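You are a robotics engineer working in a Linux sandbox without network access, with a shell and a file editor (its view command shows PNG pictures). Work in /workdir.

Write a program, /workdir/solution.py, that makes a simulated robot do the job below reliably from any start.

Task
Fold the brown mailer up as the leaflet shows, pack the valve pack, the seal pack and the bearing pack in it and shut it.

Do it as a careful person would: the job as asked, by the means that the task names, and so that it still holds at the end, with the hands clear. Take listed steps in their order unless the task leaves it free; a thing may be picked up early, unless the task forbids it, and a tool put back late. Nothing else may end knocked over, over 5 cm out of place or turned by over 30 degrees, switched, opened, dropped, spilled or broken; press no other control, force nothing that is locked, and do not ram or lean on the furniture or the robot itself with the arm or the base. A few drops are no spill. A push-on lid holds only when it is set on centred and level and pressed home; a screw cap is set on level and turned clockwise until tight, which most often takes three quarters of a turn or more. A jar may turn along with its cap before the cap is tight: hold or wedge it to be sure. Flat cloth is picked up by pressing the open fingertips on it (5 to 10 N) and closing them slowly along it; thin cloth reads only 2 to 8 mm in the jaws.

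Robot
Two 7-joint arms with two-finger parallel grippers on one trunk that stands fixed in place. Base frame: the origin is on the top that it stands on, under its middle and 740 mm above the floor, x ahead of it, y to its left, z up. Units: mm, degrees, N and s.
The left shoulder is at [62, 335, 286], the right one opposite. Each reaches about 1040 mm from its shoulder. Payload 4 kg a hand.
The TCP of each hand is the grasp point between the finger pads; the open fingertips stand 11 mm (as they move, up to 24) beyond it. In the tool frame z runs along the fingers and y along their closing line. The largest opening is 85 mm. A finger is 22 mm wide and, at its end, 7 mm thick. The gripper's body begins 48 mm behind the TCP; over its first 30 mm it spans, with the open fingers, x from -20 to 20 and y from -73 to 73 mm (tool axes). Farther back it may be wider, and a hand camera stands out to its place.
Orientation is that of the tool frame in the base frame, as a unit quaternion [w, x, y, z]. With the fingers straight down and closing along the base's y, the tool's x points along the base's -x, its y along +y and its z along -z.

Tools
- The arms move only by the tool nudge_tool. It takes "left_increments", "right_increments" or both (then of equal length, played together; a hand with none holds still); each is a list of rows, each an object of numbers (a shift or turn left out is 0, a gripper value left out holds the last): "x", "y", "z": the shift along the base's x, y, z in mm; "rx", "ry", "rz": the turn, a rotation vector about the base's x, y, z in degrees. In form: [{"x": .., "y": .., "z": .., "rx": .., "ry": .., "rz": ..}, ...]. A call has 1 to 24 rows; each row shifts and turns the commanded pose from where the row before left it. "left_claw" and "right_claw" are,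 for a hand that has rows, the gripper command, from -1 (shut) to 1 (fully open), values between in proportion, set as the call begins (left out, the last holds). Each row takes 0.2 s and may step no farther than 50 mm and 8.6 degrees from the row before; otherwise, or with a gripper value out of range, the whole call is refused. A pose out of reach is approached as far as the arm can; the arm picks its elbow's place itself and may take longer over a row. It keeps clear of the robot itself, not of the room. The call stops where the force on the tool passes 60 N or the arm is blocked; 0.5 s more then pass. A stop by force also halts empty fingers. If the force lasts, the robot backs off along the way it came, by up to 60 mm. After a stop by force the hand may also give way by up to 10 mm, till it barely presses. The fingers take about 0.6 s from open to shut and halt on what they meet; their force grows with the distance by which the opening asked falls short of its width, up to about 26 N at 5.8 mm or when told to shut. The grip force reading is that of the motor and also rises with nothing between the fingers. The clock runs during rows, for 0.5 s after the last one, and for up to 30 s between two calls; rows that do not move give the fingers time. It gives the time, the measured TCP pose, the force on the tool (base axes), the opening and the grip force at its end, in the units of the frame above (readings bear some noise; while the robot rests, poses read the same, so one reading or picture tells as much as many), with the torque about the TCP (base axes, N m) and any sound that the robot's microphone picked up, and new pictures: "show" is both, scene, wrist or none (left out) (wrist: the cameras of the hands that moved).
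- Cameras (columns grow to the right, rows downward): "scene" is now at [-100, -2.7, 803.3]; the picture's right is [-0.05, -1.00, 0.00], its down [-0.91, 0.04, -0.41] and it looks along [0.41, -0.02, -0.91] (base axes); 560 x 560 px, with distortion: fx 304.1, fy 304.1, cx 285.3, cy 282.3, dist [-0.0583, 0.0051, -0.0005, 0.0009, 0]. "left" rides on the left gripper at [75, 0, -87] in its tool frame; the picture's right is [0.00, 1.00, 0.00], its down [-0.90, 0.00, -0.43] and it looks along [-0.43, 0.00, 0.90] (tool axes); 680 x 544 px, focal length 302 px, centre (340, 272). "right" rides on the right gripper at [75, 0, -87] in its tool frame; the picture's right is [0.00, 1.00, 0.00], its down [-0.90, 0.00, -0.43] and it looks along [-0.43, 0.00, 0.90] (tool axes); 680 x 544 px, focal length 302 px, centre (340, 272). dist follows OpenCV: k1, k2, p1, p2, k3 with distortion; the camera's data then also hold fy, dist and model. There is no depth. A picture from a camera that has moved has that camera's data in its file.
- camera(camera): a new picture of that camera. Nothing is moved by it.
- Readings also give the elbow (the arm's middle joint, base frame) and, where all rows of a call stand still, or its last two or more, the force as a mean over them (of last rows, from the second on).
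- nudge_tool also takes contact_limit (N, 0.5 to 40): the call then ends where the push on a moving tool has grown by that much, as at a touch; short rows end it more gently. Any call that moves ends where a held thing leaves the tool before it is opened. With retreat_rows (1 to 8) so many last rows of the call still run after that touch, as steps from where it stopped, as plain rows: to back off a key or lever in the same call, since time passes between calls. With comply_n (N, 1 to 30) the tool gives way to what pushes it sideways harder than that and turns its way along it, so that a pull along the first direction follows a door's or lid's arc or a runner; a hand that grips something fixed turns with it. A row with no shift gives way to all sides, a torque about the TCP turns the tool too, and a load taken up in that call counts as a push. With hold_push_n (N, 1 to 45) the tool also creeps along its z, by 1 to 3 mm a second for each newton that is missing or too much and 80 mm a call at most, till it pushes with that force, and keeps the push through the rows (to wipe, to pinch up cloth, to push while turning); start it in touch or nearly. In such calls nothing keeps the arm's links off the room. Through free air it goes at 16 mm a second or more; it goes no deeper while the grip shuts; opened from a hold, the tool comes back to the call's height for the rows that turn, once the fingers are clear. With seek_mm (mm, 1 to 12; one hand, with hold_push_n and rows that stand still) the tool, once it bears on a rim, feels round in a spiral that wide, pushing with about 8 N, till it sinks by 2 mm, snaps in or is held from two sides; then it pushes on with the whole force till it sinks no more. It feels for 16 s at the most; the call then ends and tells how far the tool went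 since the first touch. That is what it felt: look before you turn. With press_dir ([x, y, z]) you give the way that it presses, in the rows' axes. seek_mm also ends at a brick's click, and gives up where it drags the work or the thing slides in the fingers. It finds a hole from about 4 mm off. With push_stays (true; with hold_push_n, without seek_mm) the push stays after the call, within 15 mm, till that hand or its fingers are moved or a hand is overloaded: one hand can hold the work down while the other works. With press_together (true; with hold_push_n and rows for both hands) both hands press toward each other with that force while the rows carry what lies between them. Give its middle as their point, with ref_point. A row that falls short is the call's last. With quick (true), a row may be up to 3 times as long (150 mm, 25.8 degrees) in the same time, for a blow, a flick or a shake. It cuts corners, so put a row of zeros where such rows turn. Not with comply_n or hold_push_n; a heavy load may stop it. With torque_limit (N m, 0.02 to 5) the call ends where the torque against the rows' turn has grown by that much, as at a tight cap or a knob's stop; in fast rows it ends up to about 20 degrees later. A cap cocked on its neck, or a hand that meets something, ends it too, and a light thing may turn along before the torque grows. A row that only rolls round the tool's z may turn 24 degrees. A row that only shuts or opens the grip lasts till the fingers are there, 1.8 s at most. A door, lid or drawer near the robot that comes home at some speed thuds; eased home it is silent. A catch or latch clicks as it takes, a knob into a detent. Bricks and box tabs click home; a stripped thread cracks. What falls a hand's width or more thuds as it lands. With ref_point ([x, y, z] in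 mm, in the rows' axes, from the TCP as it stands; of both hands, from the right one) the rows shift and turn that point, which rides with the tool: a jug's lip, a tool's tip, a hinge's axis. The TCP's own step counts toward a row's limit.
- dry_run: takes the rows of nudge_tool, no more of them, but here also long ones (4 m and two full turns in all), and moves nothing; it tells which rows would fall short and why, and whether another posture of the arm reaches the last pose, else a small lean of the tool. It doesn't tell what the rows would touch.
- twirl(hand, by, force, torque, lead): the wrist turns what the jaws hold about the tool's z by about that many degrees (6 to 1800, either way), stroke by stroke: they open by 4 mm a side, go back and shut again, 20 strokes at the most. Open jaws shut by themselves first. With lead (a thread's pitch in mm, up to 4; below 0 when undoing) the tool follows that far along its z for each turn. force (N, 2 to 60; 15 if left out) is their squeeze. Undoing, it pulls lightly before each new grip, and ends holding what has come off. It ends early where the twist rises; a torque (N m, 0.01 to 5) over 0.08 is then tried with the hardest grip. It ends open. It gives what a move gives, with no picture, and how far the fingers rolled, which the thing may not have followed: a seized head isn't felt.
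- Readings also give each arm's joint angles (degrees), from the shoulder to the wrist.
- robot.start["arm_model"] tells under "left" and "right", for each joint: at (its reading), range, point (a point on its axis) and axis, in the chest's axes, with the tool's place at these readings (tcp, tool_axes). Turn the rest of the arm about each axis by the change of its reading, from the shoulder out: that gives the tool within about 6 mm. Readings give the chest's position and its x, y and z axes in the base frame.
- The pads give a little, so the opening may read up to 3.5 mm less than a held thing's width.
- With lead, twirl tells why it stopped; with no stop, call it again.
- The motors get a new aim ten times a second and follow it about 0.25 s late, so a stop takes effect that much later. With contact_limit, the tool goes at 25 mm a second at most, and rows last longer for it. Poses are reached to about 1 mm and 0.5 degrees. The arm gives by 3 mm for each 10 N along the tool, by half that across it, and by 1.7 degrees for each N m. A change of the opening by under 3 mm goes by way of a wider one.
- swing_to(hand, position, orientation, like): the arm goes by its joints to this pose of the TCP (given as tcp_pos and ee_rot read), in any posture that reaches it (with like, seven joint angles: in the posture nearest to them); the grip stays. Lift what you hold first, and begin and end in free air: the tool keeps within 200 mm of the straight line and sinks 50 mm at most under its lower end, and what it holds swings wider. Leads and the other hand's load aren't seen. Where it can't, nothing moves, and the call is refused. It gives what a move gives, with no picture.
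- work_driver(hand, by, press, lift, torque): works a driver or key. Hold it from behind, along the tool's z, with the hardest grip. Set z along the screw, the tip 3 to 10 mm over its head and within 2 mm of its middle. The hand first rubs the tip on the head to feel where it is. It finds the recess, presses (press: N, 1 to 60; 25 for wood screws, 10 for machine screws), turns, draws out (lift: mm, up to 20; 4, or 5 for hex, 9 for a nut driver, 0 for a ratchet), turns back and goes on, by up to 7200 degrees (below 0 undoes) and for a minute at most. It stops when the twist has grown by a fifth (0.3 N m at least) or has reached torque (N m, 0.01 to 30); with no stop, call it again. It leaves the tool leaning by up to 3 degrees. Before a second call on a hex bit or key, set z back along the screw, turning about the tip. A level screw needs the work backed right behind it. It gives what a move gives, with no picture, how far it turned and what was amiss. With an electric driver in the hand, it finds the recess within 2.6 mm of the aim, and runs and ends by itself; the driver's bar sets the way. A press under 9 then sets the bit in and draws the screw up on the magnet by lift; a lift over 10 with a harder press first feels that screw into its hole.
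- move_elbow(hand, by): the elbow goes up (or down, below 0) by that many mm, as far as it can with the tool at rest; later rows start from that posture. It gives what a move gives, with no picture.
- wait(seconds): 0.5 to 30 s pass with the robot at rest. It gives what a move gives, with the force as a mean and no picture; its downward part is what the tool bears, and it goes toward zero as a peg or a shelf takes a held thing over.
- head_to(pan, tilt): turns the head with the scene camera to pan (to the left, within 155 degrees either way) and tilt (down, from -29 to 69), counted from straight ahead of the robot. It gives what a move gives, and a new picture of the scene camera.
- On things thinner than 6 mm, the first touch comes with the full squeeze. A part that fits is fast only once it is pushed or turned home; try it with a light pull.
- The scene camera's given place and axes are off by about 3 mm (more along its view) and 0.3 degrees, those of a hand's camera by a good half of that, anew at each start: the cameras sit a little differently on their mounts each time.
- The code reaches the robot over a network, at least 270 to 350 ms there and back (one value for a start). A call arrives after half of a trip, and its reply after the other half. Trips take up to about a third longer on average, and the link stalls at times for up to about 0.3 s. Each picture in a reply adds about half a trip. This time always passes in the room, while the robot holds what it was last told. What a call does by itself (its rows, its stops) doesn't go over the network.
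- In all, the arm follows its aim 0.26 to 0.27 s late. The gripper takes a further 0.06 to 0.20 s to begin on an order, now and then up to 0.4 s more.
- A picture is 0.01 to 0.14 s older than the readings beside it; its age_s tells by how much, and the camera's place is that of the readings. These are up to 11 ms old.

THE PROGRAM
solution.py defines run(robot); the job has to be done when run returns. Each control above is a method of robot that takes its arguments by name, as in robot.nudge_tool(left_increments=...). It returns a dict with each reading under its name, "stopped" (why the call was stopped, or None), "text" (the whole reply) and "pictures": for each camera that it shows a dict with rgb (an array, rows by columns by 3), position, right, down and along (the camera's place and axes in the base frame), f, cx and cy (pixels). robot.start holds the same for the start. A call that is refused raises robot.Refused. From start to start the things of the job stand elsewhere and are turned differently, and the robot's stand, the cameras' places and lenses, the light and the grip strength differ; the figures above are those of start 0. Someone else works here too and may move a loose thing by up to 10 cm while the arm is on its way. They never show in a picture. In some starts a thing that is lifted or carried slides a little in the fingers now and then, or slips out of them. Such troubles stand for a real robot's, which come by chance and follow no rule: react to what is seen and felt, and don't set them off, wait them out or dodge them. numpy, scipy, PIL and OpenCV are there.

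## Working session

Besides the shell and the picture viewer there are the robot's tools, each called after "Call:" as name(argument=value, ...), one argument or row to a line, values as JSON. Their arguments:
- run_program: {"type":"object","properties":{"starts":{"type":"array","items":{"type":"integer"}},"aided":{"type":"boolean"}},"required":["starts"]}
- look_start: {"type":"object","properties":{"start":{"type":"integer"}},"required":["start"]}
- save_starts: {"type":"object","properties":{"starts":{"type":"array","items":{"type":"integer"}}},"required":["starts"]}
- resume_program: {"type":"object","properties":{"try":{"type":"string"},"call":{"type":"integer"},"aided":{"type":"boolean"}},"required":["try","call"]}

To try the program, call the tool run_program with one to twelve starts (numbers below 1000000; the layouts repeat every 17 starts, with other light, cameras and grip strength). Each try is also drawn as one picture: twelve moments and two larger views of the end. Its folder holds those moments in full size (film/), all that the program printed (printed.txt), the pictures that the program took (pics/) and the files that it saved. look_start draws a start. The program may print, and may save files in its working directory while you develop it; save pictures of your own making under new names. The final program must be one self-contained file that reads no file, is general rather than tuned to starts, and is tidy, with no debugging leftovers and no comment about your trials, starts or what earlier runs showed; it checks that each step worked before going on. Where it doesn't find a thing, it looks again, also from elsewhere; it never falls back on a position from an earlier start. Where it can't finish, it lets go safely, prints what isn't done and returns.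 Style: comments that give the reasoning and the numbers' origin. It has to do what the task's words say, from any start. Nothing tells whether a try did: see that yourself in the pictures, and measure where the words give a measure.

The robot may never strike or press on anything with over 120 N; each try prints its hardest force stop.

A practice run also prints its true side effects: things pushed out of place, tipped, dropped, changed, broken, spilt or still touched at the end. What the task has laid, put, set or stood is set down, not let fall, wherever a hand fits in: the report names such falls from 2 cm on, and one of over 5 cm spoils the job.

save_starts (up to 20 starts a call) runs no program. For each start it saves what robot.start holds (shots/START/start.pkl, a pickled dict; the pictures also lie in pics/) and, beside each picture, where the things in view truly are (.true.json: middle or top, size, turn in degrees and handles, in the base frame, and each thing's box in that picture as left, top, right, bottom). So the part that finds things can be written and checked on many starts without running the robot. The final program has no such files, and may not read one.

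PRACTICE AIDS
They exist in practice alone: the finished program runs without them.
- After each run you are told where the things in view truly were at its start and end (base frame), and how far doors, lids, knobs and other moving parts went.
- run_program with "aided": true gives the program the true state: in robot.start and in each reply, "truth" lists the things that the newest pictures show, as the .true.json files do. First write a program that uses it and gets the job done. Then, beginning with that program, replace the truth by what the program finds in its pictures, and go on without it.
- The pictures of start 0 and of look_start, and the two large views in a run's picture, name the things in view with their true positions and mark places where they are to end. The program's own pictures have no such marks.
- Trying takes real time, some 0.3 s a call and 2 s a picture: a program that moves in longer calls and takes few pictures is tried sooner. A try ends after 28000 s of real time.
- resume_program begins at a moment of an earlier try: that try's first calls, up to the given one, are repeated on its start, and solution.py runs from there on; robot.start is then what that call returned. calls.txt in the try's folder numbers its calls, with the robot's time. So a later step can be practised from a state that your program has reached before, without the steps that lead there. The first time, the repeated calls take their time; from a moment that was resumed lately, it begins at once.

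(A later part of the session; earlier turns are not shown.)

```bash
cd /workdir; cat dev/job.py
```

```text
# ----------------------------------------------------------------- the job

def split(items, *lengths):
    cuts = np.cumsum(lengths).tolist()
    return [items[a:b] for a, b in zip((0, *cuts), (*cuts, None))]


def bent_apart(one, other, panels):
    """How far these panels' corners lie from where they are in the other state, in the mailer frame."""
    return max((np.linalg.norm(one.on(name, PANEL_POINTS[name]) - other.on(name, PANEL_POINTS[name]), axis=1).max()
                for name in panels), default=0)


# The front wall can be gripped from 40 degrees on; the back wall counts as raised from 55.
RAISED = {"front": 40, "back": 55}


class Job:
    def __init__(self, robot):
        self.rig = Rig(robot)
        self.scene = Scene(self.rig)
        self.chooser = self.work = self.hold = self.taken = self.before = self.stuck = None

    # -- what all steps share

    def holds_so(self, hand, hold):
        """Whether the hand is holding just so already. An overload ends its press."""
        return (hand in self.rig.pressing and self.rig.force(hand)[2] > hold.newtons / 2
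                and max(gap(self.hold.poses[-1], hold.poses[-1])) < 0.5)

    def approach(self, step):
        """Bring one hand to the start of the best plan that it can get to, and the other over the place to hold."""
        rig, box = self.rig, self.scene.box
        for way in self.chooser.pairings(step, box, self.holds_so)[:8]:
            helper = OTHER[way.hand]
            goals = {way.hand: box.place(way.plan.poses[0])}
            if not self.holds_so(helper, way.hold):
                goals[helper] = box.place(way.hold.poses[0])
            self.let_go(goals)
            if rig.go(goals, self.scene.cloud(), {way.hand: way.plan.opening, helper: way.hold.opening}):
                return way
        self.stuck = step
        raise Slip("the arms find no way to work together")

    def hold_down(self, hand, hold):
        rig, box = self.rig, self.scene.box
        for pose, jaws in zip(hold.poses[1:], hold.jaws[1:]):
            rig.stroke(hand, [box.place(pose)], jaws, step=15)
        if hold.opening and not hold.jaws[-1]:
            self.check_card(hand)
        way = -W if hold.push is None else box.axes @ hold.push
        rig.press(hand, hold.newtons, way)
        if hold.newtons > 30:
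            rig.brace(hand, hold.newtons, way)
        self.hold = hold
        if self.holds_so(hand, hold):
            self.scene.expect(hold.folds)

    def begin(self, make, *part):
        """Get ready for a step; gives the working hand, its plan and its path.

        The step is planned anew if a look from close by shows the mailer to lie otherwise."""
        scene = self.scene
        for _ in range(3):
            planned = scene.box
            step = make(planned, *part)
            way = self.approach(step)
            off = apart(planned, scene.look())
            if off > 40:
                raise Slip("the mailer lies elsewhere")
            if off < 12 and bent_apart(planned, scene.box, step.folds) < 6:
                break
        if OTHER[way.hand] not in self.rig.pressing:
            self.hold_down(OTHER[way.hand], way.hold)
            scene.look()
        self.check_hold(way.hand)
        self.before = scene.box
        scene.expect(step.folds)
        return way.hand, way.plan, [scene.box.place(pose) for pose in way.plan.poses]

    def check_hold(self, hand):
        if not self.holds_so(OTHER[hand], self.hold):
            raise Slip("the other hand has lost its hold")

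    def check_card(self, hand):
        """Card reads about 3 mm in the jaws."""
        self.rig.gripping.add(hand)
        if not 1 < self.rig.width(hand) < 6:
            raise Slip("the fingers missed the card")

    def take(self, hand, pose):
        rig = self.rig
        rig.stroke(hand, [pose], step=25)
        rig.move(hand, [pose], 0)
        # A slanting panel can wedge itself with its edge on a pad; it comes free as the hand draws back.
        if 5 < rig.width(hand) < 14:
            rig.move(hand, [drawn(rig.pose(hand), 2)], rest=2)
        self.check_card(hand)

    def let_go(self, hands=HANDS):
        rig = self.rig
        for hand in rig.gripping & set(hands):
            rig.gripping.discard(hand)
            at = rig.pose(hand)
            rig.move(hand, [at] * 2 + [drawn(at, 45)], GRIP_JAWS + 8)

    def attempt(self, action, *part):
        """Do an action, as far as it goes, and look what came of it."""
        try:
            self.put_back()
            action(*part)
        except Slip:
            self.let_go()
        self.scene.look()
        if self.scene.in_doubt:
            self.stand_back()
            self.scene.look()
        return self.scene.box

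    def stand_back(self):
        self.let_go()
        for _ in range(2):
            with contextlib.suppress(Slip):
                self.scene.park()
                return

    def put_back(self):
        """Once the long walls stand, a mailer that has left the work place is drawn back to it by its front wall.

        If the arms found no way to do a step, the work place shifts to where that step is easier."""
        rig, scene, planned = self.rig, self.scene, self.scene.box
        stuck, self.stuck = self.stuck, None
        if not self.work or lid_down(planned) > 20:
            return
        easier = stuck and self.chooser.easier_place(stuck, planned, self.work)
        self.work = easier or self.work
        if not easier and apart(planned, self.work) < 35:
            return
        ways = [Pairing(0, hand, plan) for plan in grips([planned], "front") for hand in HANDS]
        if tow := self.chooser.tow(planned, self.work, ways, AT_A_PINCH):
            hand, (approach, grip) = tow.grip.hand, tow.grip.plan.poses
            self.let_go()
            if (rig.go({hand: planned.place(approach), OTHER[hand]: tow.aside}, scene.cloud(), {hand: GRIP_JAWS})
                    and apart(planned, scene.look()) < 6):
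                self.take(hand, scene.box.place(grip))
                self.drag(tow)
                self.let_go()
                scene.look()

    def insist(self, panel, aim, least, action, *part):
        """Repeat an action till the panel rests at the aim; in the end the least will do."""
        for _ in range(4):
            if self.attempt(action, *part).folds[panel] >= aim:
                return
        if self.scene.box.folds[panel] < least:
            raise Trouble("a panel does not stay folded")

    # -- front and back walls

    def raise_long_walls(self):
        scene = self.scene
        scene.survey()
        self.chooser = Chooser(self.rig, scene.room)
        work, tip = self.chooser.places(scene.box)
        for _ in range(14):
            if not any(scene.box.folds.values()):
                self.clear_way(work, tip)
            box = scene.box
            tipped = box.folds["back"] > RAISED["back"]
            if tipped and apart(box, work) < 20:
                self.work = work
                return self.insist("front", 72, 62, self.overfold)
            if box.folds["front"] > RAISED["front"]:
                self.attempt(self.haul, None if tipped else tip, work)
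            elif tipped or box.folds["front"] or self.chooser.direct_way(box, tip):
                self.attempt(self.prise, "front")
            else:
                self.attempt(self.swing, tip)
        raise Trouble("the long walls do not come up")

    def swing(self, goal):
        found = self.chooser.swing(self.scene.box, goal)
        if not found:
            raise Trouble("there is no room to work on the mailer")
        pivot, angle, _ = found
        hand, _, path = self.begin(swinging, pivot, angle)
        self.scene.box = swung(self.scene.box, pivot, angle)
        self.rig.stroke(hand, path[1:], step=15)

    def prise(self, panel):
        """The finger comes down lightly on the table, and is pushed on against the edge till it has its bite."""
        rig = self.rig
        hand, plan, (_, low, *path) = self.begin(prising_up, panel)
        push, deeper = self.scene.box.axes @ plan.push, 0
        rig.brace(OTHER[hand], self.hold.newtons, -W, 0.45 * BITE_N * push)
        rig.stroke(hand, [low], rest=1)
        bearing, height = rig.force(hand)[2], min(rig.point(hand, END + corner)[2] for corner in FINGERTIP)
        lift = (bearing - 2.5) / 3 if bearing > 1.5 else -np.clip(height + 0.5, 0.5, 2.5)
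        *arc, off = [shifted(pose, lift * W) for pose in path]
        for _ in range(4):
            rig.stroke(hand, [shifted(arc[0], deeper * push)], step=6, rest=2)
            # Friction on the table is no part of the bite.
            missing = BITE_N + rig.force(hand) @ push + 0.5 * max(rig.force(hand)[2], 0)
            if abs(missing) < 3.5 or self.before.folds[panel] >= 6:
                break
            deeper += np.clip(missing / 1.5, -3, 5)
        else:
            if missing > BITE_N / 2:
                rig.move(hand, [shifted(low, 15 * W)])
                raise Slip("no edge was felt")
        rig.stroke(hand, [shifted(pose, deeper * max(cos(angle), 0) * push) for pose, angle in zip(arc, PRISED)])
        rig.stroke(hand, [off])

    def haul(self, tip, work):
        """With the front wall in hand: to the tipping place, the floor tipped, on to the work place; as far as one grip serves."""
        rig, scene, chooser = self.rig, self.scene, self.chooser
        planned = scene.box
        for tow in chooser.hauls(planned, tip, work):
            hand, poses = tow.grip.hand, tow.grip.plan.poses
            if rig.go({hand: planned.place(poses[0]), OTHER[hand]: tow.aside}, scene.cloud(), {hand: CARRY_JAWS}):
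                break
        else:
            raise Trouble("no arm can move the mailer")
        if apart(planned, scene.look()) > 12:
            return
        scene.expect({"front": CARRIED})
        self.take(hand, scene.box.place(poses[1]))
        # The wall's edge sticks on a pad as the jaws draw it upright, so the grip ends up to 6 mm short.
        short = np.clip(rig.pose(hand)[0][2] - poses[1][0][2], 0, 8) * W @ poses[1][1]
        poses = [shifted(pose, pose[1] @ short) for pose in poses]
        tow = tow._replace(grip=tow.grip._replace(plan=tow.grip.plan._replace(poses=poses)))
        try:
            self.drag(tow)
            if tow.grip.hold:
                self.tip_floor(tow.grip)
                tow = chooser.tow(scene.box, work, [tow.grip], AT_A_PINCH)
                if tow and rig.go({OTHER[hand]: tow.aside}, scene.cloud()):
                    self.drag(tow)
        finally:
            scene.expect({"front": 58})
        _, bending, easing, _ = split(self.in_hand(hand, poses), 2, 4, 3)
        rig.stroke(hand, bending, rest=8)
        rig.stroke(hand, easing)
        self.let_go()

    def in_hand(self, hand, poses):
        """The path of a grip on the front wall, shifted to where the hand has it now."""
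        path = [self.scene.box.place(pose) for pose in poses]
        return [shifted(pose, (self.rig.aim[hand][0] - path[1][0]) * (1, 1, 0)) for pose in path]

    def drag(self, tow):
        """The wall is lifted by 1 mm on the way, which eases the friction."""
        path = [state.place(tow.grip.plan.poses[1]) for state in tow.way]
        self.scene.box = self.scene.box.moved(tow.way[-1].x, tow.way[-1].y, tow.way[-1].yaw)
        self.rig.stroke(tow.grip.hand, [shifted(pose, W) for pose in path[1:]] + path[-1:], step=25)

    def tip_floor(self, grip):
        """The other hand holds the back wall flat till the floor stands upright.

        From there the floor itself pins the crease to the table, as a strut
        with 14 N, and can go on to 141 degrees."""
        rig, scene, hand, helper = self.rig, self.scene, grip.hand, OTHER[grip.hand]
        if not rig.go({helper: scene.look().place(grip.hold.poses[0])}, scene.cloud(), {helper: 0}):
            raise Slip("the other hand cannot get to the lid")
        box = scene.look()
        self.hold_down(helper, grip.hold)
        _, up, over, back = split(self.in_hand(hand, grip.plan.poses), 2 + len(LEFT_OFF), len(TIP_UP), len(TIP_OVER))
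        scene.expect(self.chooser.tipping.folds)
        rig.stroke(hand, up + [shifted(up[-1], -3.5 * W)], rest=2)
        sink = 3.5 + np.clip((14 - rig.force(hand)[2]) / 3.3, -2, 3)
        rig.stroke(hand, [shifted(up[-1], -sink * W)])
        upright = tipping_states(box)[len(TIP_UP) - 1]
        if not any(rig.go({helper: aside}, upright.to_base(upright.points())) for aside in self.chooser.waits(box, grip)):
            rig.stroke(hand, up[::-1] + back[-1:])
            raise Slip("the other hand cannot leave the lid")
        rig.stroke(hand, [shifted(pose, -sink * share * W) for pose, share in zip(over, (1, 0.8, 0.5, 0, 0, 0))])
        rig.wait(CREEP)
        rig.stroke(hand, back)
        scene.expect({"front": CARRIED}, LOCKED * 2)
        scene.look()

    def overfold(self):
        hand, _, path = self.begin(overfolding)
        self.rig.stroke(hand, path[1:-4], rest=12)
        self.rig.stroke(hand, path[-4:])

    # -- ears and side walls

    def fold_ears(self):
        for ear in EARS:
            self.insist(ear, 70, 58, self.fold_ear, ear)

    def fold_ear(self, ear):
        # It may have been bent back against something as its wall rose.
        self.scene.doubts[ear] = MOVED
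        hand, _, path = self.begin(ear_folding, ear)
        self.scene.doubts[PANELS[ear][0]] = MOVED / 3
        try:
            self.rig.stroke(hand, path[1:-3], rest=3)
            self.rig.stroke(hand, path[-3:])
        except Slip:
            self.scene.expect({ear: 45})
            self.rig.move(hand, [drawn(self.rig.pose(hand), 50)])
            raise

    def raise_outer_walls(self):
        for s in (1, -1):
            self.raise_outer_wall(s)

    def raise_outer_wall(self, s):
        """The outer wall is lifted by the inner one, which can be gripped once it stands at 40 degrees to the table."""
        for _ in range(6):
            if sum(self.scene.box.folds[name, s] for name in ("outer", "top", "inner")) < 40:
                self.attempt(self.prise, ("inner", s))
            elif self.attempt(self.bend, outer_lifting, s).folds["outer", s] >= 38:
                return
        if self.scene.box.folds["outer", s] < 28:
            raise Trouble("an outer wall does not stay up")

    def bend(self, make, *part):
        """Grip an end panel, take it round, wait a moment and ease it back."""
        hand, _, path = self.begin(make, *part)
        self.take(hand, path[1])
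        self.check_hold(hand)
        self.rig.stroke(hand, path[2:-3], rest=3)
        self.rig.stroke(hand, path[-3:])
        self.let_go([hand])

    def roll_inner_walls(self):
        """A side that gives trouble is put off, as the box is held otherwise for the other one."""
        sides = [1, -1]
        for _ in range(5):
            s = sides.pop(0)
            if not self.roll_inner_wall(s):
                sides.append(s)
            if not sides:
                return
        raise Trouble("an inner wall does not stay in its slots")

    def roll_inner_wall(self, s):
        """Each of a wall's two tabs clicks home. Failing the clicks, a wall that stays upright by itself is locked too."""
        self.rig.clicks = 0
        for _ in range(3):
            if self.scene.box.folds["outer", s] < 25:
                self.raise_outer_wall(s)
            upright = self.attempt(self.roll, s).folds["outer", s] > 82
            if self.rig.clicks >= 2 or upright and self.seems_locked(s):
                return True
        return False

    def seems_locked(self, s):
        """Whether the wall, seen with the hands out of the way, looks as it does when locked."""
        scene = self.scene
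        self.stand_back()
        box, doubts = scene.look(), dict(scene.doubts)
        if box.folds["outer", s] > 82:
            self.expect_locked(s)
            scene.look()
            if not scene.in_doubt:
                return True
        scene.box, scene.doubts = box, doubts
        return False

    def expect_locked(self, s):
        self.scene.expect(UPRIGHT | {"back": 87} | {ear: min(self.scene.box.folds[ear], 100) for ear in EARS}, 3)
        self.scene.expect(side_folds(s, 90, 180) | {ear: 90 for ear in EARS if ear[1] == s}, LOCKED)

    def roll(self, s):
        rig, scene = self.rig, self.scene
        free = scene.box
        # The other hand may have brushed these walls.
        scene.doubts |= {("outer", s): MOVED, ("inner", s): MOVED}
        hand, _, path = self.begin(rolling, s)
        helper, scene.box = OTHER[hand], self.before
        if min(scene.box.folds[name] for name in UPRIGHT) < 80:
            self.let_walls_out(helper, free)
            raise Slip("the long walls were not drawn upright")
        _, bending, closing, (*pinching, pinch) = split(path, 1, len(BENDING) + 1, len(CLOSING) - 1)
        level = rig.pose(helper)[0][2]
        try:
            for poses, jaws in [(bending, None), (closing, None), *(([pose] * 2, jaws) for pose, jaws in zip(pinching, ROLL_JAWS[1:]))]:
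                rig.stroke(hand, poses, jaws, step=15)
                if level - rig.pose(helper)[0][2] > 8:
                    raise Slip("the box has slipped from under the other hand")
                if np.linalg.norm(rig.force(hand)) > 25 or rig.width(hand) > rig.opening[hand] + 9:
                    raise Slip("the inner wall has caught on something")
            if not free.rolled():
                # From 91 degrees on, the long walls' corners would catch the side wall's top: the ears are let go.
                rig.move(helper, [shifted(rig.pose(helper), mm * W) for mm in (2, 4, 6)], rig.width(helper) + 15)
            for _ in range(3):
                if self.press_home(hand, pinch):
                    break
                rig.move(hand, [shifted(pinch, 2 * W)] * 2, ROLL_JAWS[-2])
        finally:
            # A wall that is not locked springs open, and would wedge itself between jaws of 67 mm or less.
            at, (jaws, rows) = rig.pose(hand), (rig.width(hand) + 16, 2) if rig.clicks >= 2 else (85, 6)
            rig.move(hand, [shifted(at, 4 * W)] * rows + [shifted(at, 80 * W - 12 * free.axes[:, 1])], jaws)
            if rig.clicks >= 2:
                self.expect_locked(s)
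            else:
                scene.expect(side_folds(s, 55, 100))
                self.let_walls_out(helper, free)

    def let_walls_out(self, hand, free):
        """The hand on the ears goes back the way it came, so that it drags none of them along."""
        if not free.rolled():
            for pose, jaws in list(zip(self.hold.poses, self.hold.jaws))[-2::-1]:
                self.rig.move(hand, [shifted(self.scene.box.place(pose), 3 * W)], jaws, step=15)
            self.scene.expect({name: free.folds[name] for name in self.hold.folds})

    def press_home(self, hand, pinch):
        """Only a full pinch brings the tabs over their slots, but it also jams them: the jaws ease while the palm presses."""
        rig = self.rig
        rig.stroke(hand, [pinch] * 2, 0)
        if not 7 < rig.width(hand) < 14 or rig.force(hand)[2] > 28:
            raise Slip("the jaws did not close on the three layers of card")
        for jaws in (0, 6, 9.5):
            rig.move(hand, [rig.aim[hand]], jaws, rest=6, hold_push_n=45, press_dir=[0, 0, -1])
        return rig.clicks >= 2

    # -- packs

    def clear_way(self, work, tip):
        """Set packs aside that the card would sweep along, or that lie where the hands will work."""
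        scene = self.scene
        box = scene.box
        way = self.chooser.direct_way(box, tip) or (self.chooser.swing(box, tip) or [[]])[-1]
        self.taken = swept_by([box, *way, *towed(tip, work)], 12) | swept_by([work.folded({"back": 90})], 40)
        for name in list(scene.packs) * 3:
            if name in scene.packs and read(self.taken, scene.packs[name].points()).any():
                with contextlib.suppress(Slip):
                    self.carry(name, self.spare_places)
                if name not in scene.packs:
                    scene.search(name)
                scene.look()

    def spare_places(self, name):
        others = [pack.footprint(15) for other, pack in self.scene.packs.items() if other != name]
        return self.chooser.spare_places(self.scene.packs[name], self.taken | painted(others))

    def berths(self, name):
        return [berth(self.scene.box, name, self.scene.packs[name].size[1])]

    def pack_all(self):
        for name in BERTHS:
            self.pack(name)

    def pack(self, name):
        """A pack that no arm can both grip and set in its berth is first moved to where it can be gripped upright."""
        scene = self.scene
        for _ in range(7):
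            if name not in scene.packs and not scene.search(name):
                raise Trouble(f"the {name} is nowhere in sight and in reach")
            if stowed(scene.packs[name], scene.box):
                del scene.packs[name]
                return
            with contextlib.suppress(Slip):
                self.put_back()
                if not (self.carry(name, self.berths) or self.carry(name, self.spare_places)):
                    scene.rule_out(name)
        raise Trouble(f"the {name} could not be brought into the box")

    def reach_over(self, name, targets):
        """Hover over a pack and see it from there; gives the hand, its grasp and the target, or None if no arm can move it."""
        rig, scene = self.rig, self.scene
        for _ in range(4):
            pack = scene.packs[name]
            for hand, grasp, target in self.chooser.carries(pack, targets(name), scene.box)[:8]:
                over, above = (shifted(within(pose, grasp.poses[0]), HOVER * W) for pose in (pack.pose(), target))
                aside = rig.parked(OTHER[hand], rig.survey(hand, stack([over, above]), grasp.opening)[1])
                if (aside and rig.can_carry(hand, over, above, aside, scene.cloud(without=name))
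                        and rig.go({hand: over, OTHER[hand]: aside}, scene.cloud(), {hand: grasp.opening})):
                    break
            else:
                return None
            seen = scene.search(name, pack)
            if not seen:
                break
            # A pack looks the same from both ends.
            spin = wrap(2 * (seen.yaw - pack.yaw)) / 2
            seen = scene.packs[name] = seen._replace(yaw=pack.yaw + spin)
            off = within(seen.pose(), grasp.poses[0])[0] + HOVER * W - rig.pose(hand)[0]
            if seen.size == pack.size and abs(spin) < 15 and np.linalg.norm(off) < 25:
                return hand, grasp, target
        raise Slip(f"the {name} was lost from sight")

    def carry(self, name, targets):
        """Move a pack to one of these targets. False if no arm can."""
        rig, scene = self.rig, self.scene
        if not (found := self.reach_over(name, targets)):
            return False
        hand, grasp, target = found
        pack, width = scene.packs.pop(name), grasp.jaws[0]
        take = within(pack.pose(), grasp.poses[0])

        def check():
            if abs(rig.width(hand) - width) > 8:
                raise Slip(f"the {name} is not in the hand")

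        def bring(place, in_box):
            if not rig.go({hand: shifted(within(place, grasp.poses[0]), HOVER * W)}, scene.cloud()):
                raise Slip(f"there is no way for the {name}")
            if in_box:
                berth_in_box = scene.box.local(place)
                place = scene.look().place(berth_in_box)
            down = within(place, grasp.poses[0])
            rig.stroke(hand, [shifted(down, 68 * W)])
            check()
            if not self.lower(hand, down[0][2]):
                rig.move(hand, [shifted(down, HOVER * W)])
                raise Slip(f"the {name} does not get down to its place")
            rig.laden.discard(hand)
            # Where it was set down as planned, it need not be looked for.
            if rig.width(hand) > 12:
                (x, y, _), axes = place
                scene.packs[name] = pack._replace(x=x, y=y, yaw=np.degrees(np.arctan2(axes[1, 0], axes[0, 0])))

        try:
            rig.stroke(hand, [shifted(take, 28 * W)], step=30)
            rig.stroke(hand, [take], step=5, contact_limit=6)
            rig.move(hand, [take] * 2, 0)
            rig.gripping.add(hand)
            rig.laden.add(hand)
            check()
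            rig.stroke(hand, [shifted(take, HOVER * W)], step=30)
            check()
            try:
                bring(target, targets == self.berths)
            except Slip:
                check()
                bring(pack.pose(), False)
        finally:
            if hand in rig.laden and rig.width(hand) > 12:
                self.lower(hand)
            rig.gripping.discard(hand)
            rig.laden.discard(hand)
            at = rig.pose(hand)
            rig.move(hand, [at] * 2 + [shifted(drawn(at, 25), 60 * W)], width + 10)
        return True

    def lower(self, hand, level=np.inf):
        """Lower what the hand holds till it bears on something. False if that is more than a pack's height over the level."""
        rig = self.rig
        for _ in range(2):
            height = rig.point(hand, reach(rig.width(hand)) * W)[2]
            if rig.move(hand, [shifted(rig.aim[hand], (2 - height) * W)], step=5, contact_limit=3) == "out of reach":
                rig.raise_elbow(hand, 0)
            elif rig.pose(hand)[0][2] < level + 22:
                return True
        return False

    # -- the lid

    def fold_flaps(self):
        for s in (1, -1):
            self.insist(("wing", s), 81, 72, self.fold_wing, s)
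        self.insist("tuck", 45, 35, self.bend, tuck_folding)

    def fold_wing(self, s):
        """The finger goes on till the crease resists, and waits there while the card creeps."""
        rig = self.rig
        hand, _, path = self.begin(wing_folding, s)
        rig.stroke(hand, path[1:-3])
        rig.move(hand, [shifted(path[-4], -10 * self.before.axes @ self.before.panel("lid")[0][:, 2])], step=2, contact_limit=3.5)
        rig.wait(CREEP)
        rig.stroke(hand, path[-3:])

    def shut_lid(self):
        """With its tuck flap outside the front wall the lid springs back to 60 degrees or less, so one that stays lower has it inside."""
        for _ in range(8):
            down = lid_down(self.scene.box)
            if down > 85:
                return
            if down < 30:
                self.attempt(self.push_lid)
            elif down < 68:
                self.attempt(self.shut)
            else:
                self.attempt(self.push_lid, 94, 91)
        raise Trouble("the lid does not stay shut")

    def push_lid(self, *angles):
        rig = self.rig
        hand, _, path = self.begin(lid_lowering, *angles)
        try:
            for poses, rest in zip(split(path[1:-2], 3, 3), (0, 0, 10)):
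                self.check_hold(hand)
                rig.stroke(hand, poses, step=15, rest=rest, contact_limit=12)
            rig.stroke(hand, path[-2:])
        except Slip:
            rig.move(hand, [shifted(rig.pose(hand), 20 * W)])
            raise

    def shut(self):
        rig = self.rig
        hand, _, path = self.begin(shutting)
        bending, entering, closing = split(path, 8, 2)
        try:
            rig.stroke(hand, bending, step=15)
            self.check_hold(hand)
            rig.stroke(hand, entering, contact_limit=8)
            rig.stroke(hand, closing, step=15, rest=5)
        finally:
            rig.move(hand, [shifted(rig.pose(hand), 60 * W)], step=12)


STAGES = [("raise the front and back walls", Job.raise_long_walls), ("fold the ears in", Job.fold_ears),
          ("raise the outer walls", Job.raise_outer_walls), ("roll the inner walls into their slots", Job.roll_inner_walls),
          ("pack the three packs", Job.pack_all), ("fold the lid's wings and tuck flap", Job.fold_flaps),
          ("shut the lid", Job.shut_lid)]


def run(robot):
    job = Job(robot)
    for k, (_, stage) in enumerate(STAGES):
        try:
            stage(job)
        except (Trouble, robot.Refused) as why:
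            print(f"Stopped: {why}. Not done: " + "; ".join(name for name, _ in STAGES[k:]) + ".")
            break
    if job.scene.box:
        job.stand_back()
```

```bash
cd /workdir; sh dev/b.sh dev/dbg.py; cat dev/b.sh; sed -n 1,251p dev/place.py
```

```text
cd /workdir; cat dev/core.py dev/rig.py dev/see.py dev/scene.py dev/plans.py dev/place.py dev/job.py "$@" > solution.py


# ---------------------------------------------------------------- choosing

# The wrist's place among an arm's balls, and the height from which a pack is approached.
WRIST, HOVER = 20, 85.0
Pairing = collections.namedtuple("Pairing", "score hand plan hold", defaults=[None])
# Room (mm) to leave round the card: as planned, and when the mailer turns out a little otherwise. Obstacles are drawn 8 mm too big.
AT_A_PINCH = (8, -6)
# The poses of a tipping plan during which the other hand holds the back wall.
HELD = slice(2 + len(LEFT_OFF), 2 + len(LEFT_OFF) + len(TIP_UP))
Tow = collections.namedtuple("Tow", "grip way aside")


def twist(plan, hold):
    """Cost of pushing past the holding finger: the blank turns under it at about 0.9 N m."""
    if plan.push is None:
        return 0
    lever = np.cross(plan.poses[1][0] - hold.poses[-1][0], plan.push)[2]
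    return (BITE_N * lever / 220) ** 2


class Chooser:
    """Picks the plans that the arms can follow in this room, and the places on the table where they can."""

    def __init__(self, rig, room):
        self.rig, self.room = rig, room
        flat = Mailer(0, 0, 0)
        self.prising, self.tipping = prising_up(flat, "front"), tipping(flat)
        self.grips = [Pairing(0, hand, plan) for plan in front_grips(flat.folded({"back": 76})) for hand in HANDS]

    def ranked(self, hand, plans, paths):
        """(score, plan, balls) for the plans whose stacked paths this arm can follow, best first."""
        if not plans:
            return []
        arm = self.rig.arms[hand]
        room, balls = self.rig.survey(hand, paths, plans[0].opening)
        room = np.minimum(room.min(1), 30)
        way = np.abs(arm.joints((paths[0][:, 0], paths[1][:, 0])) - arm.joints(self.rig.aim[hand])).max(1)
        score = room - [plan.cost for plan in plans] - way / 40
        return [(score[k], plans[k], balls[k]) for k in np.argsort(-score) if room[k] > 0]

    def pairings(self, step, box, held=lambda hand, hold: False, shared=slice(None)):
        """The ways in which one arm works while the other holds (through the shared part of the plan), best first."""
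        # A press beyond the table's edge would tip the mailer.
        holding = [hold for hold in step.holds if self.room.table.inside(box.to_base(hold.poses[-1][0])) > 12]
        if not (step.plans and holding):
            return []
        paths, rests = placed(box, [plan.poses for plan in step.plans]), placed(box, [hold.poses[-1:] for hold in holding])
        found = []
        for hand in HANDS:
            helps = self.ranked(OTHER[hand], holding, rests)
            if not helps:
                continue
            still = np.array([balls[0] for *_, balls in helps])
            for score, plan, balls in self.ranked(hand, step.plans, paths)[:12]:
                gaps = ball_gap(still, balls[shared][::-2])
                # Crossed wrists can trap each other between the card and the post.
                crossed = (still[:, WRIST, 1] - balls[shared][:, WRIST, 1].mean()) * (1 if hand == "left" else -1)
                options = [Pairing(score + own - 30 + min(g - 25, 0) + 12 * held(OTHER[hand], hold) - twist(plan, hold)
                                   - max(c + 30, 0) / 6, hand, plan, hold)
                           for (own, hold, _), g, c in zip(helps, gaps, crossed) if g > 2]
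                found += sorted(options, key=lambda option: -option.score)[:1]
        return sorted(found, key=lambda option: -option.score)

    def card_gap(self, states):
        """Least distance from the card to the fixed things. Flat, it slides under the post and the arms' feet."""
        points = np.vstack([state.to_base(state.points()[::5]) for state in states])
        raised = points[points[:, 2] > 15]
        feet = cdist(raised[:, :2], [arm.shoulder[:2] for arm in self.rig.arms.values()]) - 55
        return min(self.room.gap(points).min(), post_gap(raised).min(initial=99), feet.min(initial=99))

    def can_slide(self, way, spare=8):
        """Whether the card stays well on the table and keeps clear, or as clear as it starts."""
        return (all(self.room.table.inside(state.to_base(MIDDLE)) > 25 for state in way)
                and self.card_gap(way[1:]) > min(self.card_gap(way[:1]) - 1, spare))

    def work_places(self):
        """Places for the folding, easiest first, as a rehearsal finds; the search grows less choosy as it goes on.

        Both arms reach all sides best with the lid toward the robot, 345 mm out."""
        steps = list(rehearsal())
        shapes, found = [box for box, _ in steps[::4]], []
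        pressed = [(u, v, 0) for u in (-FLOOR_U, FLOOR_U) for v in (-20, FLOOR_V)]
        places = sorted(itertools.product(range(285, 426, 20), range(-320, 321, 40), range(42, 139, 12)),
                        key=lambda place: np.linalg.norm(np.subtract(place, (345, 0, 90)) * (2, 1, 3)))
        places = (place for place in places if self.room.table.inside(Mailer(*place).to_base(pressed)).min() > 0
                  and self.card_gap([shape.moved(*place) for shape in shapes]) > 8)
        least = 250
        for count, place in enumerate(places):
            loss = 0
            for k, (box, step) in enumerate(steps):
                loss += min((max(20 - way.score, 0) ** 2 / 20 for way in self.pairings(step, box.moved(*place))), default=np.inf)
                if loss > least:
                    steps.insert(0, steps.pop(k))
                    break
            else:
                least = loss
                found.insert(0, Mailer(*place))
            if least < 12 + count / 5:
                break
        return found

    def easier_place(self, step, box, work):
        """A place other than the mailer's own, at or near the work place, where the arms have room for this step."""
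        places = [box.moved(work.x + x, work.y + y, work.yaw + spin)
                  for x, y, spin in itertools.product((0, -20, 20), (0, -25, 25), (0, -8, 8))]
        options = [(min(ways[0].score, 15) - apart(place, work) / 5, place) for place in places
                   if apart(place, box) > 10 and self.can_slide([box, place]) and (ways := self.pairings(step, place))]
        return max(options, key=lambda option: option[0], default=(0, None))[1]

    def tips(self, box, least=0):
        """Pairings for tipping the floor here; the holding hand leaves when the floor stands upright."""
        return [way for way in self.pairings(self.tipping, box, shared=HELD) if way.score > least and any(self.waits(box, way))]

    def waits(self, box, way):
        """Places for the holding hand to wait in while the other goes on tipping."""
        return self.rig.asides(OTHER[way.hand], self.rig.survey(way.hand, box.place(stack(way.plan.poses[HELD.stop:])), 0)[1])

    def can_leave(self, box, way):
        """Whether the holding hand finds a way out past the upright floor and the other arm."""
        upright = tipping_states(box)[len(TIP_UP) - 1]
        other = self.rig.survey(way.hand, box.place(stack(way.plan.poses[HELD][-1:])), 0)[1]
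        return any(self.rig.free_path(OTHER[way.hand], box.place(way.hold.poses[0]), aside, other, upright.to_base(upright.points()), 0)
                   for aside in itertools.islice(self.waits(box, way), 2))

    def tipping_places(self, work, pitch, spare, least):
        """Places for tipping the floor and the best way at each, nearest first: the lid, rising with it, has to miss the post."""
        states = tipping_states(work)[-7:]
        places = [Mailer(*work.to_base((u, v, 0))[:2], work.yaw + spin) for u in np.arange(-280, 281, 35 * pitch)
                  for v in np.arange(-90, 121, 15 * pitch) for spin in np.arange(-75, 76, 15 * pitch)]
        for box in sorted(places, key=lambda box: apart(box, work)):
            way = [state.moved(box.x, box.y, box.yaw) for state in states]
            if (self.room.table.inside(box.to_base([(-FLOOR_U, 50, 0), (FLOOR_U, 50, 0)])).min() > 10
                    and self.card_gap(way[1:3]) > spare and self.card_gap(way) > spare
                    and (tips := self.tips(box, least)) and self.tow(way[-1], work, self.grips)):
                yield box, tips[0]

    def places(self, box):
        """Where to do the folding and where to tip the floor: the easier and the shorter the ways, the better.

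        Where room is short, places are tried at half the pitch, and in the end with less to spare."""
        for search, work in itertools.product(((1, 10, 5), (0.5, 8, 5), (0.5, 2, -4)), self.work_places()):
            options = []
            for tip, way in self.tipping_places(work, *search):
                options.append((min(way.score, 14) - apart(tip, work) / 25 - apart(tip, box) / 100, tip, way))
                if way.score >= 14 or len(options) > 24:
                    break
            for _, tip, way in sorted(options, key=lambda option: -option[0])[:8]:
                if self.can_leave(tip, way):
                    return work, tip
        raise Trouble("there is no room to work on the mailer")

    def tow(self, box, goal, grips, spares=(8,)):
        """The first way found of drawing the blank to the goal by its front wall with one of these grips."""
        bows = [(0, 0)] + [far * heading(deg)[:2] for far in (50, 110) for deg in range(0, 360, 45)]
        for spare, bow, long_way in itertools.product(spares, bows, (False, True)[:1 + (abs(wrap(goal.yaw - box.yaw)) > 140)]):
            way, options = towed(box.folded({"front": CARRIED}), goal, bow, long_way), []
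            for grip in grips if self.can_slide(way, spare) else []:
                approach, carrying, *leaving = grip.plan.poses[:2 + len(LEFT_OFF)]
                path = [box.place(approach), *(state.place(carrying) for state in way), *map(goal.place, leaving)]
                for score, _, balls in self.ranked(grip.hand, [grip.plan], tuple(part[None] for part in stack(path))):
                    options.append((score + grip.score, score, grip, balls))
            for _, score, grip, balls in sorted(options, key=lambda option: -option[0]):
                aside = self.rig.parked(OTHER[grip.hand], balls)
                if aside and score > spare - 8:
                    return Tow(grip, way, aside)

    def hauls(self, box, tip, work):
        """Tows to try in turn. On the way to the tipping place, grips that also serve there come first."""
        for grips in [self.grips] if tip is None else [self.tips(tip, -12), self.grips if apart(box, tip) > 20 else []]:
            for _ in range(4):
                tow = grips and self.tow(box, tip or work, grips, AT_A_PINCH)
                if not tow:
                    break
                if not tow.grip.hold or self.can_leave(tip, tow.grip):
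                    yield tow
                grips = [grip for grip in grips if grip is not tow.grip]

    def direct_way(self, box, goal):
        """The states of a tow to the goal, if the front wall is up or can be prised up here."""
        if box.folds["front"] < 40:
            lifted = [box.folded({"front": a}) for a in (40, 80, 115)]
            if self.card_gap(lifted) < min(self.card_gap([box]) - 1, 4) or not self.pairings(self.prising, box):
                return None
        tow = self.tow(box, goal, self.grips)
        return tow and tow.way

    def swing(self, box, goal):
        """(pivot, angle, states) for a turn of the flat blank after which it can be towed, or at least lies nearer."""
        pivots = [(u, v) for u in (-80, 0, 80) for v in (-40, 30, 100, 170, 235)] + [(u, 0) for u in (-205, -145, 145, 205)]
        turns = []
        for pivot, sense in itertools.product(pivots, (1, -1)):
            way = [box]
            for angle in range(10 * sense, 151 * sense, 10 * sense):
                way = way + [swung(box, pivot, angle)]
                if not self.can_slide([box, way[-1]]):
                    break
                turns.append((pivot, angle, way))
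        nearer = None
        for pivot, angle, way in sorted(turns, key=lambda item: apart(item[2][-1], goal))[:150]:
            onward = self.direct_way(way[-1], goal)
            if (onward or not nearer) and any(option.score > 0 for option in self.pairings(swinging(box, pivot, angle), box)):
                if onward:
                    return pivot, angle, way + onward
                nearer = pivot, angle, way
        return nearer

    def carries(self, pack, targets, box):
        """(hand, grasp, target) for the ways of moving a pack to one of these poses, best first."""
        walls, options = box.to_base(box.points(without=["floor"])), []
        targets = [(rank, (place, axes @ turn(W, spin))) for rank, (place, axes) in enumerate(targets) for spin in (0, 180)]
        for hand, grasp, (rank, target) in itertools.product(HANDS, grasps(pack), targets):
            take, down = within(pack.pose(), grasp.poses[0]), within(target, grasp.poses[0])
            paths = [stack([shifted(pose, HOVER * W), pose]) for pose in (take, down)]
            room = min(self.rig.survey(hand, path, grasp.opening)[0].min() for path in paths)
            if room > 0 and hand_gap(down, grasp.jaws[0] + 10, walls) > -1 and hand_gap(take, grasp.opening, walls) > -1:
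                joints = [self.rig.arms[hand].joints(pose) for pose in (take, down)]
                options.append((min(room, 30) - grasp.cost - abs(joints[0] - joints[1]).max() / 20 - rank, hand, grasp, target))
        return [option[1:] for option in sorted(options, key=lambda option: -option[0])]

    def spare_places(self, pack, taken):
        """Poses on the table, well clear of the taken cells, where a hand can grip the pack upright: near it, and rather in front."""
        places = MAP[::8, ::8].reshape(-1, 2)
        places = places[(self.room.table.inside(places) > 70) & (read(cv2.distanceTransform(1 - taken, cv2.DIST_L2, 5), places) * CELL > 60)]
        found = []
        for x, y in sorted(places, key=lambda place: np.hypot(*(place - pack[:2])) + max(120 - place[0], 0)):
            for hand, arm in self.rig.arms.items():
                out = unit((x, y, 0) - arm.shoulder * (1, 1, 0))
                pose = np.array([x, y, 0]), frame(W, out)
                if self.rig.survey(hand, stack([put(pose[0] + w * W, frame(-W, out)) for w in (90, 8)]), 70)[0].min() > 25:
                    found.append(pose)
            if len(found) > 9:
                break
        return found


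def apart(one, other):
    """How far the floor's farthest corner is from where it is in the other state."""
    corners = CORNERS * (FLOOR_U, FLOOR_V, 0)
    return np.linalg.norm(one.to_base(corners) - other.to_base(corners), axis=1).max()


def swept_by(states, mm):
    """The cells of the map within so many mm of the card in these states."""
    return grown(painted([face for state in states for face in state.faces()[::2]]), round(mm / CELL)).astype(np.uint8)


def placed(box, paths):
    """Paths of equal length in the mailer frame as stacked poses in the base frame."""
    return box.place(tuple(map(np.array, zip(*map(stack, paths)))))
```

Call:
run_program(
  starts=[191,197],
)

```text
start 191: the program ran to its end; ended at 885 s after 481 calls; force stops 0; side effects: none; picture: runs/067_start191/film.png
truly, at the start (base frame, mm): brown mailer middle [187.0, 92.0, 2.0], turned 100.0 degrees; valve pack middle [141.0, -209.0, 10.0], turned -161.0 degrees; brown mailer inside top [183.0, 92.0, 3.0], turned 100.0 degrees; seal pack middle [201.0, -358.0, 9.0], turned -116.0 degrees; bearing pack middle [213.0, 423.0, 9.0], turned -112.0 degrees; brown mailer left front ear middle [305.0, -24.0, 2.0], turned to -0.0 degrees (shut 90.0, open 0.0); brown mailer left inner wall middle [222.0, -114.0, 2.0], turned to 0.0 degrees (shut 90.0, open 0.0); brown mailer front wall middle [283.0, 109.0, 2.0], turned to 0.0 degrees (shut 90.0, open 0.0); brown mailer right front ear middle [260.0, 241.0, 2.0], turned to -0.0 degrees (shut 90.0, open 0.0); brown mailer left wall top middle [216.0, -80.0, 2.0], turned to 0.0 degrees (shut 90.0, open 0.0); brown mailer left outer wall middle [211.0, -46.0, 2.0], turned to 0.0 degrees (shut 90.0, open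 0.0); brown mailer right outer wall middle [163.0, 230.0, 2.0], turned to 0.0 degrees (shut 90.0, open 0.0); brown mailer right wall top middle [158.0, 265.0, 2.0], turned to 0.0 degrees (shut 90.0, open 0.0); brown mailer right inner wall middle [152.0, 298.0, 2.0], turned to 0.0 degrees (shut 90.0, open 0.0); brown mailer left back ear middle [114.0, -57.0, 2.0], turned to 0.0 degrees (shut 90.0, open 0.0)
truly, at the end (base frame, mm): brown mailer middle [345.0, 0.0, 2.0], turned 92.0 degrees; brown mailer left wall top middle [350.0, -105.0, 64.0], turned to 91.3 degrees (shut 90.0, open 0.0); brown mailer right wall top middle [341.0, 105.0, 65.0], turned to 90.5 degrees (shut 90.0, open 0.0); brown mailer left front ear middle [387.0, -103.0, 32.0], turned to 89.6 degrees (shut 90.0, open 0.0); brown mailer right front ear middle [378.0, 107.0, 32.0], turned to 89.6 degrees (shut 90.0, open 0.0); brown mailer left outer wall middle [350.0, -108.0, 33.0], turned to 89.6 degrees (shut 90.0, open 0.0); brown mailer left lid wing middle [345.0, -96.0, 39.0], turned to 93.2 degrees (shut 90.0, open 0.0); brown mailer left inner wall middle [350.0, -101.0, 33.0], turned to 88.1 degrees (shut 90.0, open 0.0); brown mailer right outer wall middle [341.0, 108.0, 33.0], turned to 89.5 degrees (shut 90.0, open 0.0); brown mailer right inner wall middle [341.0, 101.0, 33.0], turned to 88.8 degrees (shut 90.0, open 0.0); brown mailer right lid wing middle [336.0, 95.0, 39.0], turned to 94.6 degrees (shut 90.0, open 0.0); brown mailer right back ear middle [302.0, 103.0, 34.0], turned to 89.6 degrees (shut 90.0, open 0.0); brown mailer lid middle [340.0, 0.0, 62.0], turned to 95.8 degrees (shut 90.0, open 0.0); brown mailer front wall middle [412.0, 3.0, 33.0], turned to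 89.5 degrees (shut 90.0, open 0.0); brown mailer tuck flap middle [407.0, 3.0, 32.0], turned to 83.3 degrees (shut 90.0, open 0.0); brown mailer back wall middle [277.0, -3.0, 33.0], turned to 86.2 degrees (shut 90.0, open 0.0)
truly, parts that move: brown mailer left front ear turns from 90 (shut) to 0 (open) degrees: -0 at the start, -3 to 146.2 on the way, 89.6 at the end; brown mailer left inner wall turns from 90 (shut) to 0 (open) degrees: 0 at the start, 0 to 140.2 on the way, 88.1 at the end; brown mailer front wall turns from 90 (shut) to 0 (open) degrees: 0 at the start, -38.2 to 136 on the way, 89.5 at the end; brown mailer right front ear turns from 90 (shut) to 0 (open) degrees: -0 at the start, -3 to 143.2 on the way, 89.6 at the end; brown mailer left wall top turns from 90 (shut) to 0 (open) degrees: 0 at the start, -1.4 to 93 on the way, 91.3 at the end; brown mailer left outer wall turns from 90 (shut) to 0 (open) degrees: 0 at the start, -1.5 to 95.9 on the way, 89.6 at the end; brown mailer right outer wall turns from 90 (shut) to 0 (open) degrees: 0 at the start, -1.5 to 96.2 on the way, 89.5 at the end; brown mailer right wall top turns from 90 (shut) to 0 (open) degrees: 0 at the start, -1.4 to 92.8 on the way, 90.5 at the end
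carry_seal_berths carry_bearing_berths fold_wing_1 fold_wing_-1 bend_tuck_folding push_lid shut stand_back [481 885s] cpu 92

start 197: the program ran to its end; ended at 1009 s after 520 calls; force stops 0; side effects: none; picture: runs/067_start197/film.png
truly, at the start (base frame, mm): brown mailer middle [186.0, -153.0, 2.0], turned -85.0 degrees; valve pack middle [43.0, 184.0, 10.0], turned -46.0 degrees; brown mailer inside top [189.0, -153.0, 3.0], turned -85.0 degrees; seal pack middle [245.0, 156.0, 9.0], turned 175.0 degrees; bearing pack middle [254.0, -447.0, 9.0], turned -15.0 degrees; brown mailer left lid wing middle [370.0, -16.0, 2.0], turned to 0.0 degrees (shut 90.0, open 0.0); brown mailer left back ear middle [270.0, -10.0, 2.0], turned to 0.0 degrees (shut 90.0, open 0.0); brown mailer lid middle [379.0, -136.0, 2.0], turned to -0.0 degrees (shut 90.0, open 0.0); brown mailer tuck flap middle [472.0, -128.0, 2.0], turned to -0.0 degrees (shut 90.0, open 0.0); brown mailer back wall middle [283.0, -145.0, 2.0], turned to -0.0 degrees (shut 90.0, open 0.0); brown mailer left outer wall middle [173.0, -14.0, 2.0], turned to 0.0 degrees (shut 90.0, open 0.0); brown mailer left wall top middle [170.0, 21.0, 2.0], turned to 0.0 degrees (shut 90.0, open 0.0); brown mailer left inner wall middle [167.0, 55.0, 2.0], turned to 0.0 degrees (shut 90.0, open 0.0); leaflet middle [602.0, -231.0, 133.0], turned -93.0 degrees; brown mailer right lid wing middle [392.0, -256.0, 2.0], turned to 0.0 degrees (shut 90.0, open 0.0); brown mailer right back ear middle [294.0, -279.0, 2.0], turned to 0.0 degrees (shut 90.0, open 0.0)
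truly, at the end (base frame, mm): brown mailer middle [340.0, 3.0, 2.0], turned 90.0 degrees; leaflet middle [602.0, -231.0, 133.0], turned -93.0 degrees; brown mailer left wall top middle [341.0, -102.0, 64.0], turned to 92.4 degrees (shut 90.0, open 0.0); brown mailer right wall top middle [340.0, 108.0, 64.0], turned to 92.3 degrees (shut 90.0, open 0.0); brown mailer left front ear middle [377.0, -102.0, 31.0], turned to 89.6 degrees (shut 90.0, open 0.0); brown mailer left outer wall middle [341.0, -106.0, 33.0], turned to 89.6 degrees (shut 90.0, open 0.0); brown mailer right outer wall middle [340.0, 112.0, 33.0], turned to 89.6 degrees (shut 90.0, open 0.0); brown mailer left inner wall middle [341.0, -98.0, 33.0], turned to 86.9 degrees (shut 90.0, open 0.0); brown mailer right inner wall middle [340.0, 104.0, 33.0], turned to 87.1 degrees (shut 90.0, open 0.0); brown mailer right lid wing middle [335.0, 98.0, 39.0], turned to 94.2 degrees (shut 90.0, open 0.0); brown mailer left lid wing middle [336.0, -90.0, 39.0], turned to 99.0 degrees (shut 90.0, open 0.0); brown mailer right back ear middle [302.0, 108.0, 34.0], turned to 89.6 degrees (shut 90.0, open 0.0); brown mailer lid middle [335.0, 3.0, 62.0], turned to 95.5 degrees (shut 90.0, open 0.0); brown mailer front wall middle [407.0, 3.0, 33.0], turned to 90.6 degrees (shut 90.0, open 0.0); brown mailer tuck flap middle [402.0, 3.0, 32.0], turned to 83.6 degrees (shut 90.0, open 0.0); brown mailer back wall middle [272.0, 3.0, 33.0], turned to 86.5 degrees (shut 90.0, open 0.0)
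truly, parts that move: brown mailer left lid wing turns from 90 (shut) to 0 (open) degrees: 0 at the start, -0.9 to 166.1 on the way, 99 at the end; brown mailer left back ear turns from 90 (shut) to 0 (open) degrees: 0 at the start, 0 to 152.4 on the way, 90 at the end; brown mailer lid turns from 90 (shut) to 0 (open) degrees: -0 at the start, -11.5 to 95.5 on the way, 95.5 at the end; brown mailer tuck flap turns from 90 (shut) to 0 (open) degrees: -0 at the start, -1.9 to 106.1 on the way, 83.6 at the end; brown mailer back wall turns from 90 (shut) to 0 (open) degrees: -0 at the start, -0 to 137.8 on the way, 86.5 at the end; brown mailer left outer wall turns from 90 (shut) to 0 (open) degrees: 0 at the start, 0 to 94.7 on the way, 89.6 at the end; brown mailer left wall top turns from 90 (shut) to 0 (open) degrees: 0 at the start, -1.3 to 94.1 on the way, 92.4 at the end; brown mailer left inner wall turns from 90 (shut) to 0 (open) degrees: 0 at the start, 0 to 138.2 on the way, 86.9 at the end
carry_seal_berths carry_bearing_berths fold_wing_1 fold_wing_-1 bend_tuck_folding push_lid shut stand_back [520 1008s] cpu 117
```

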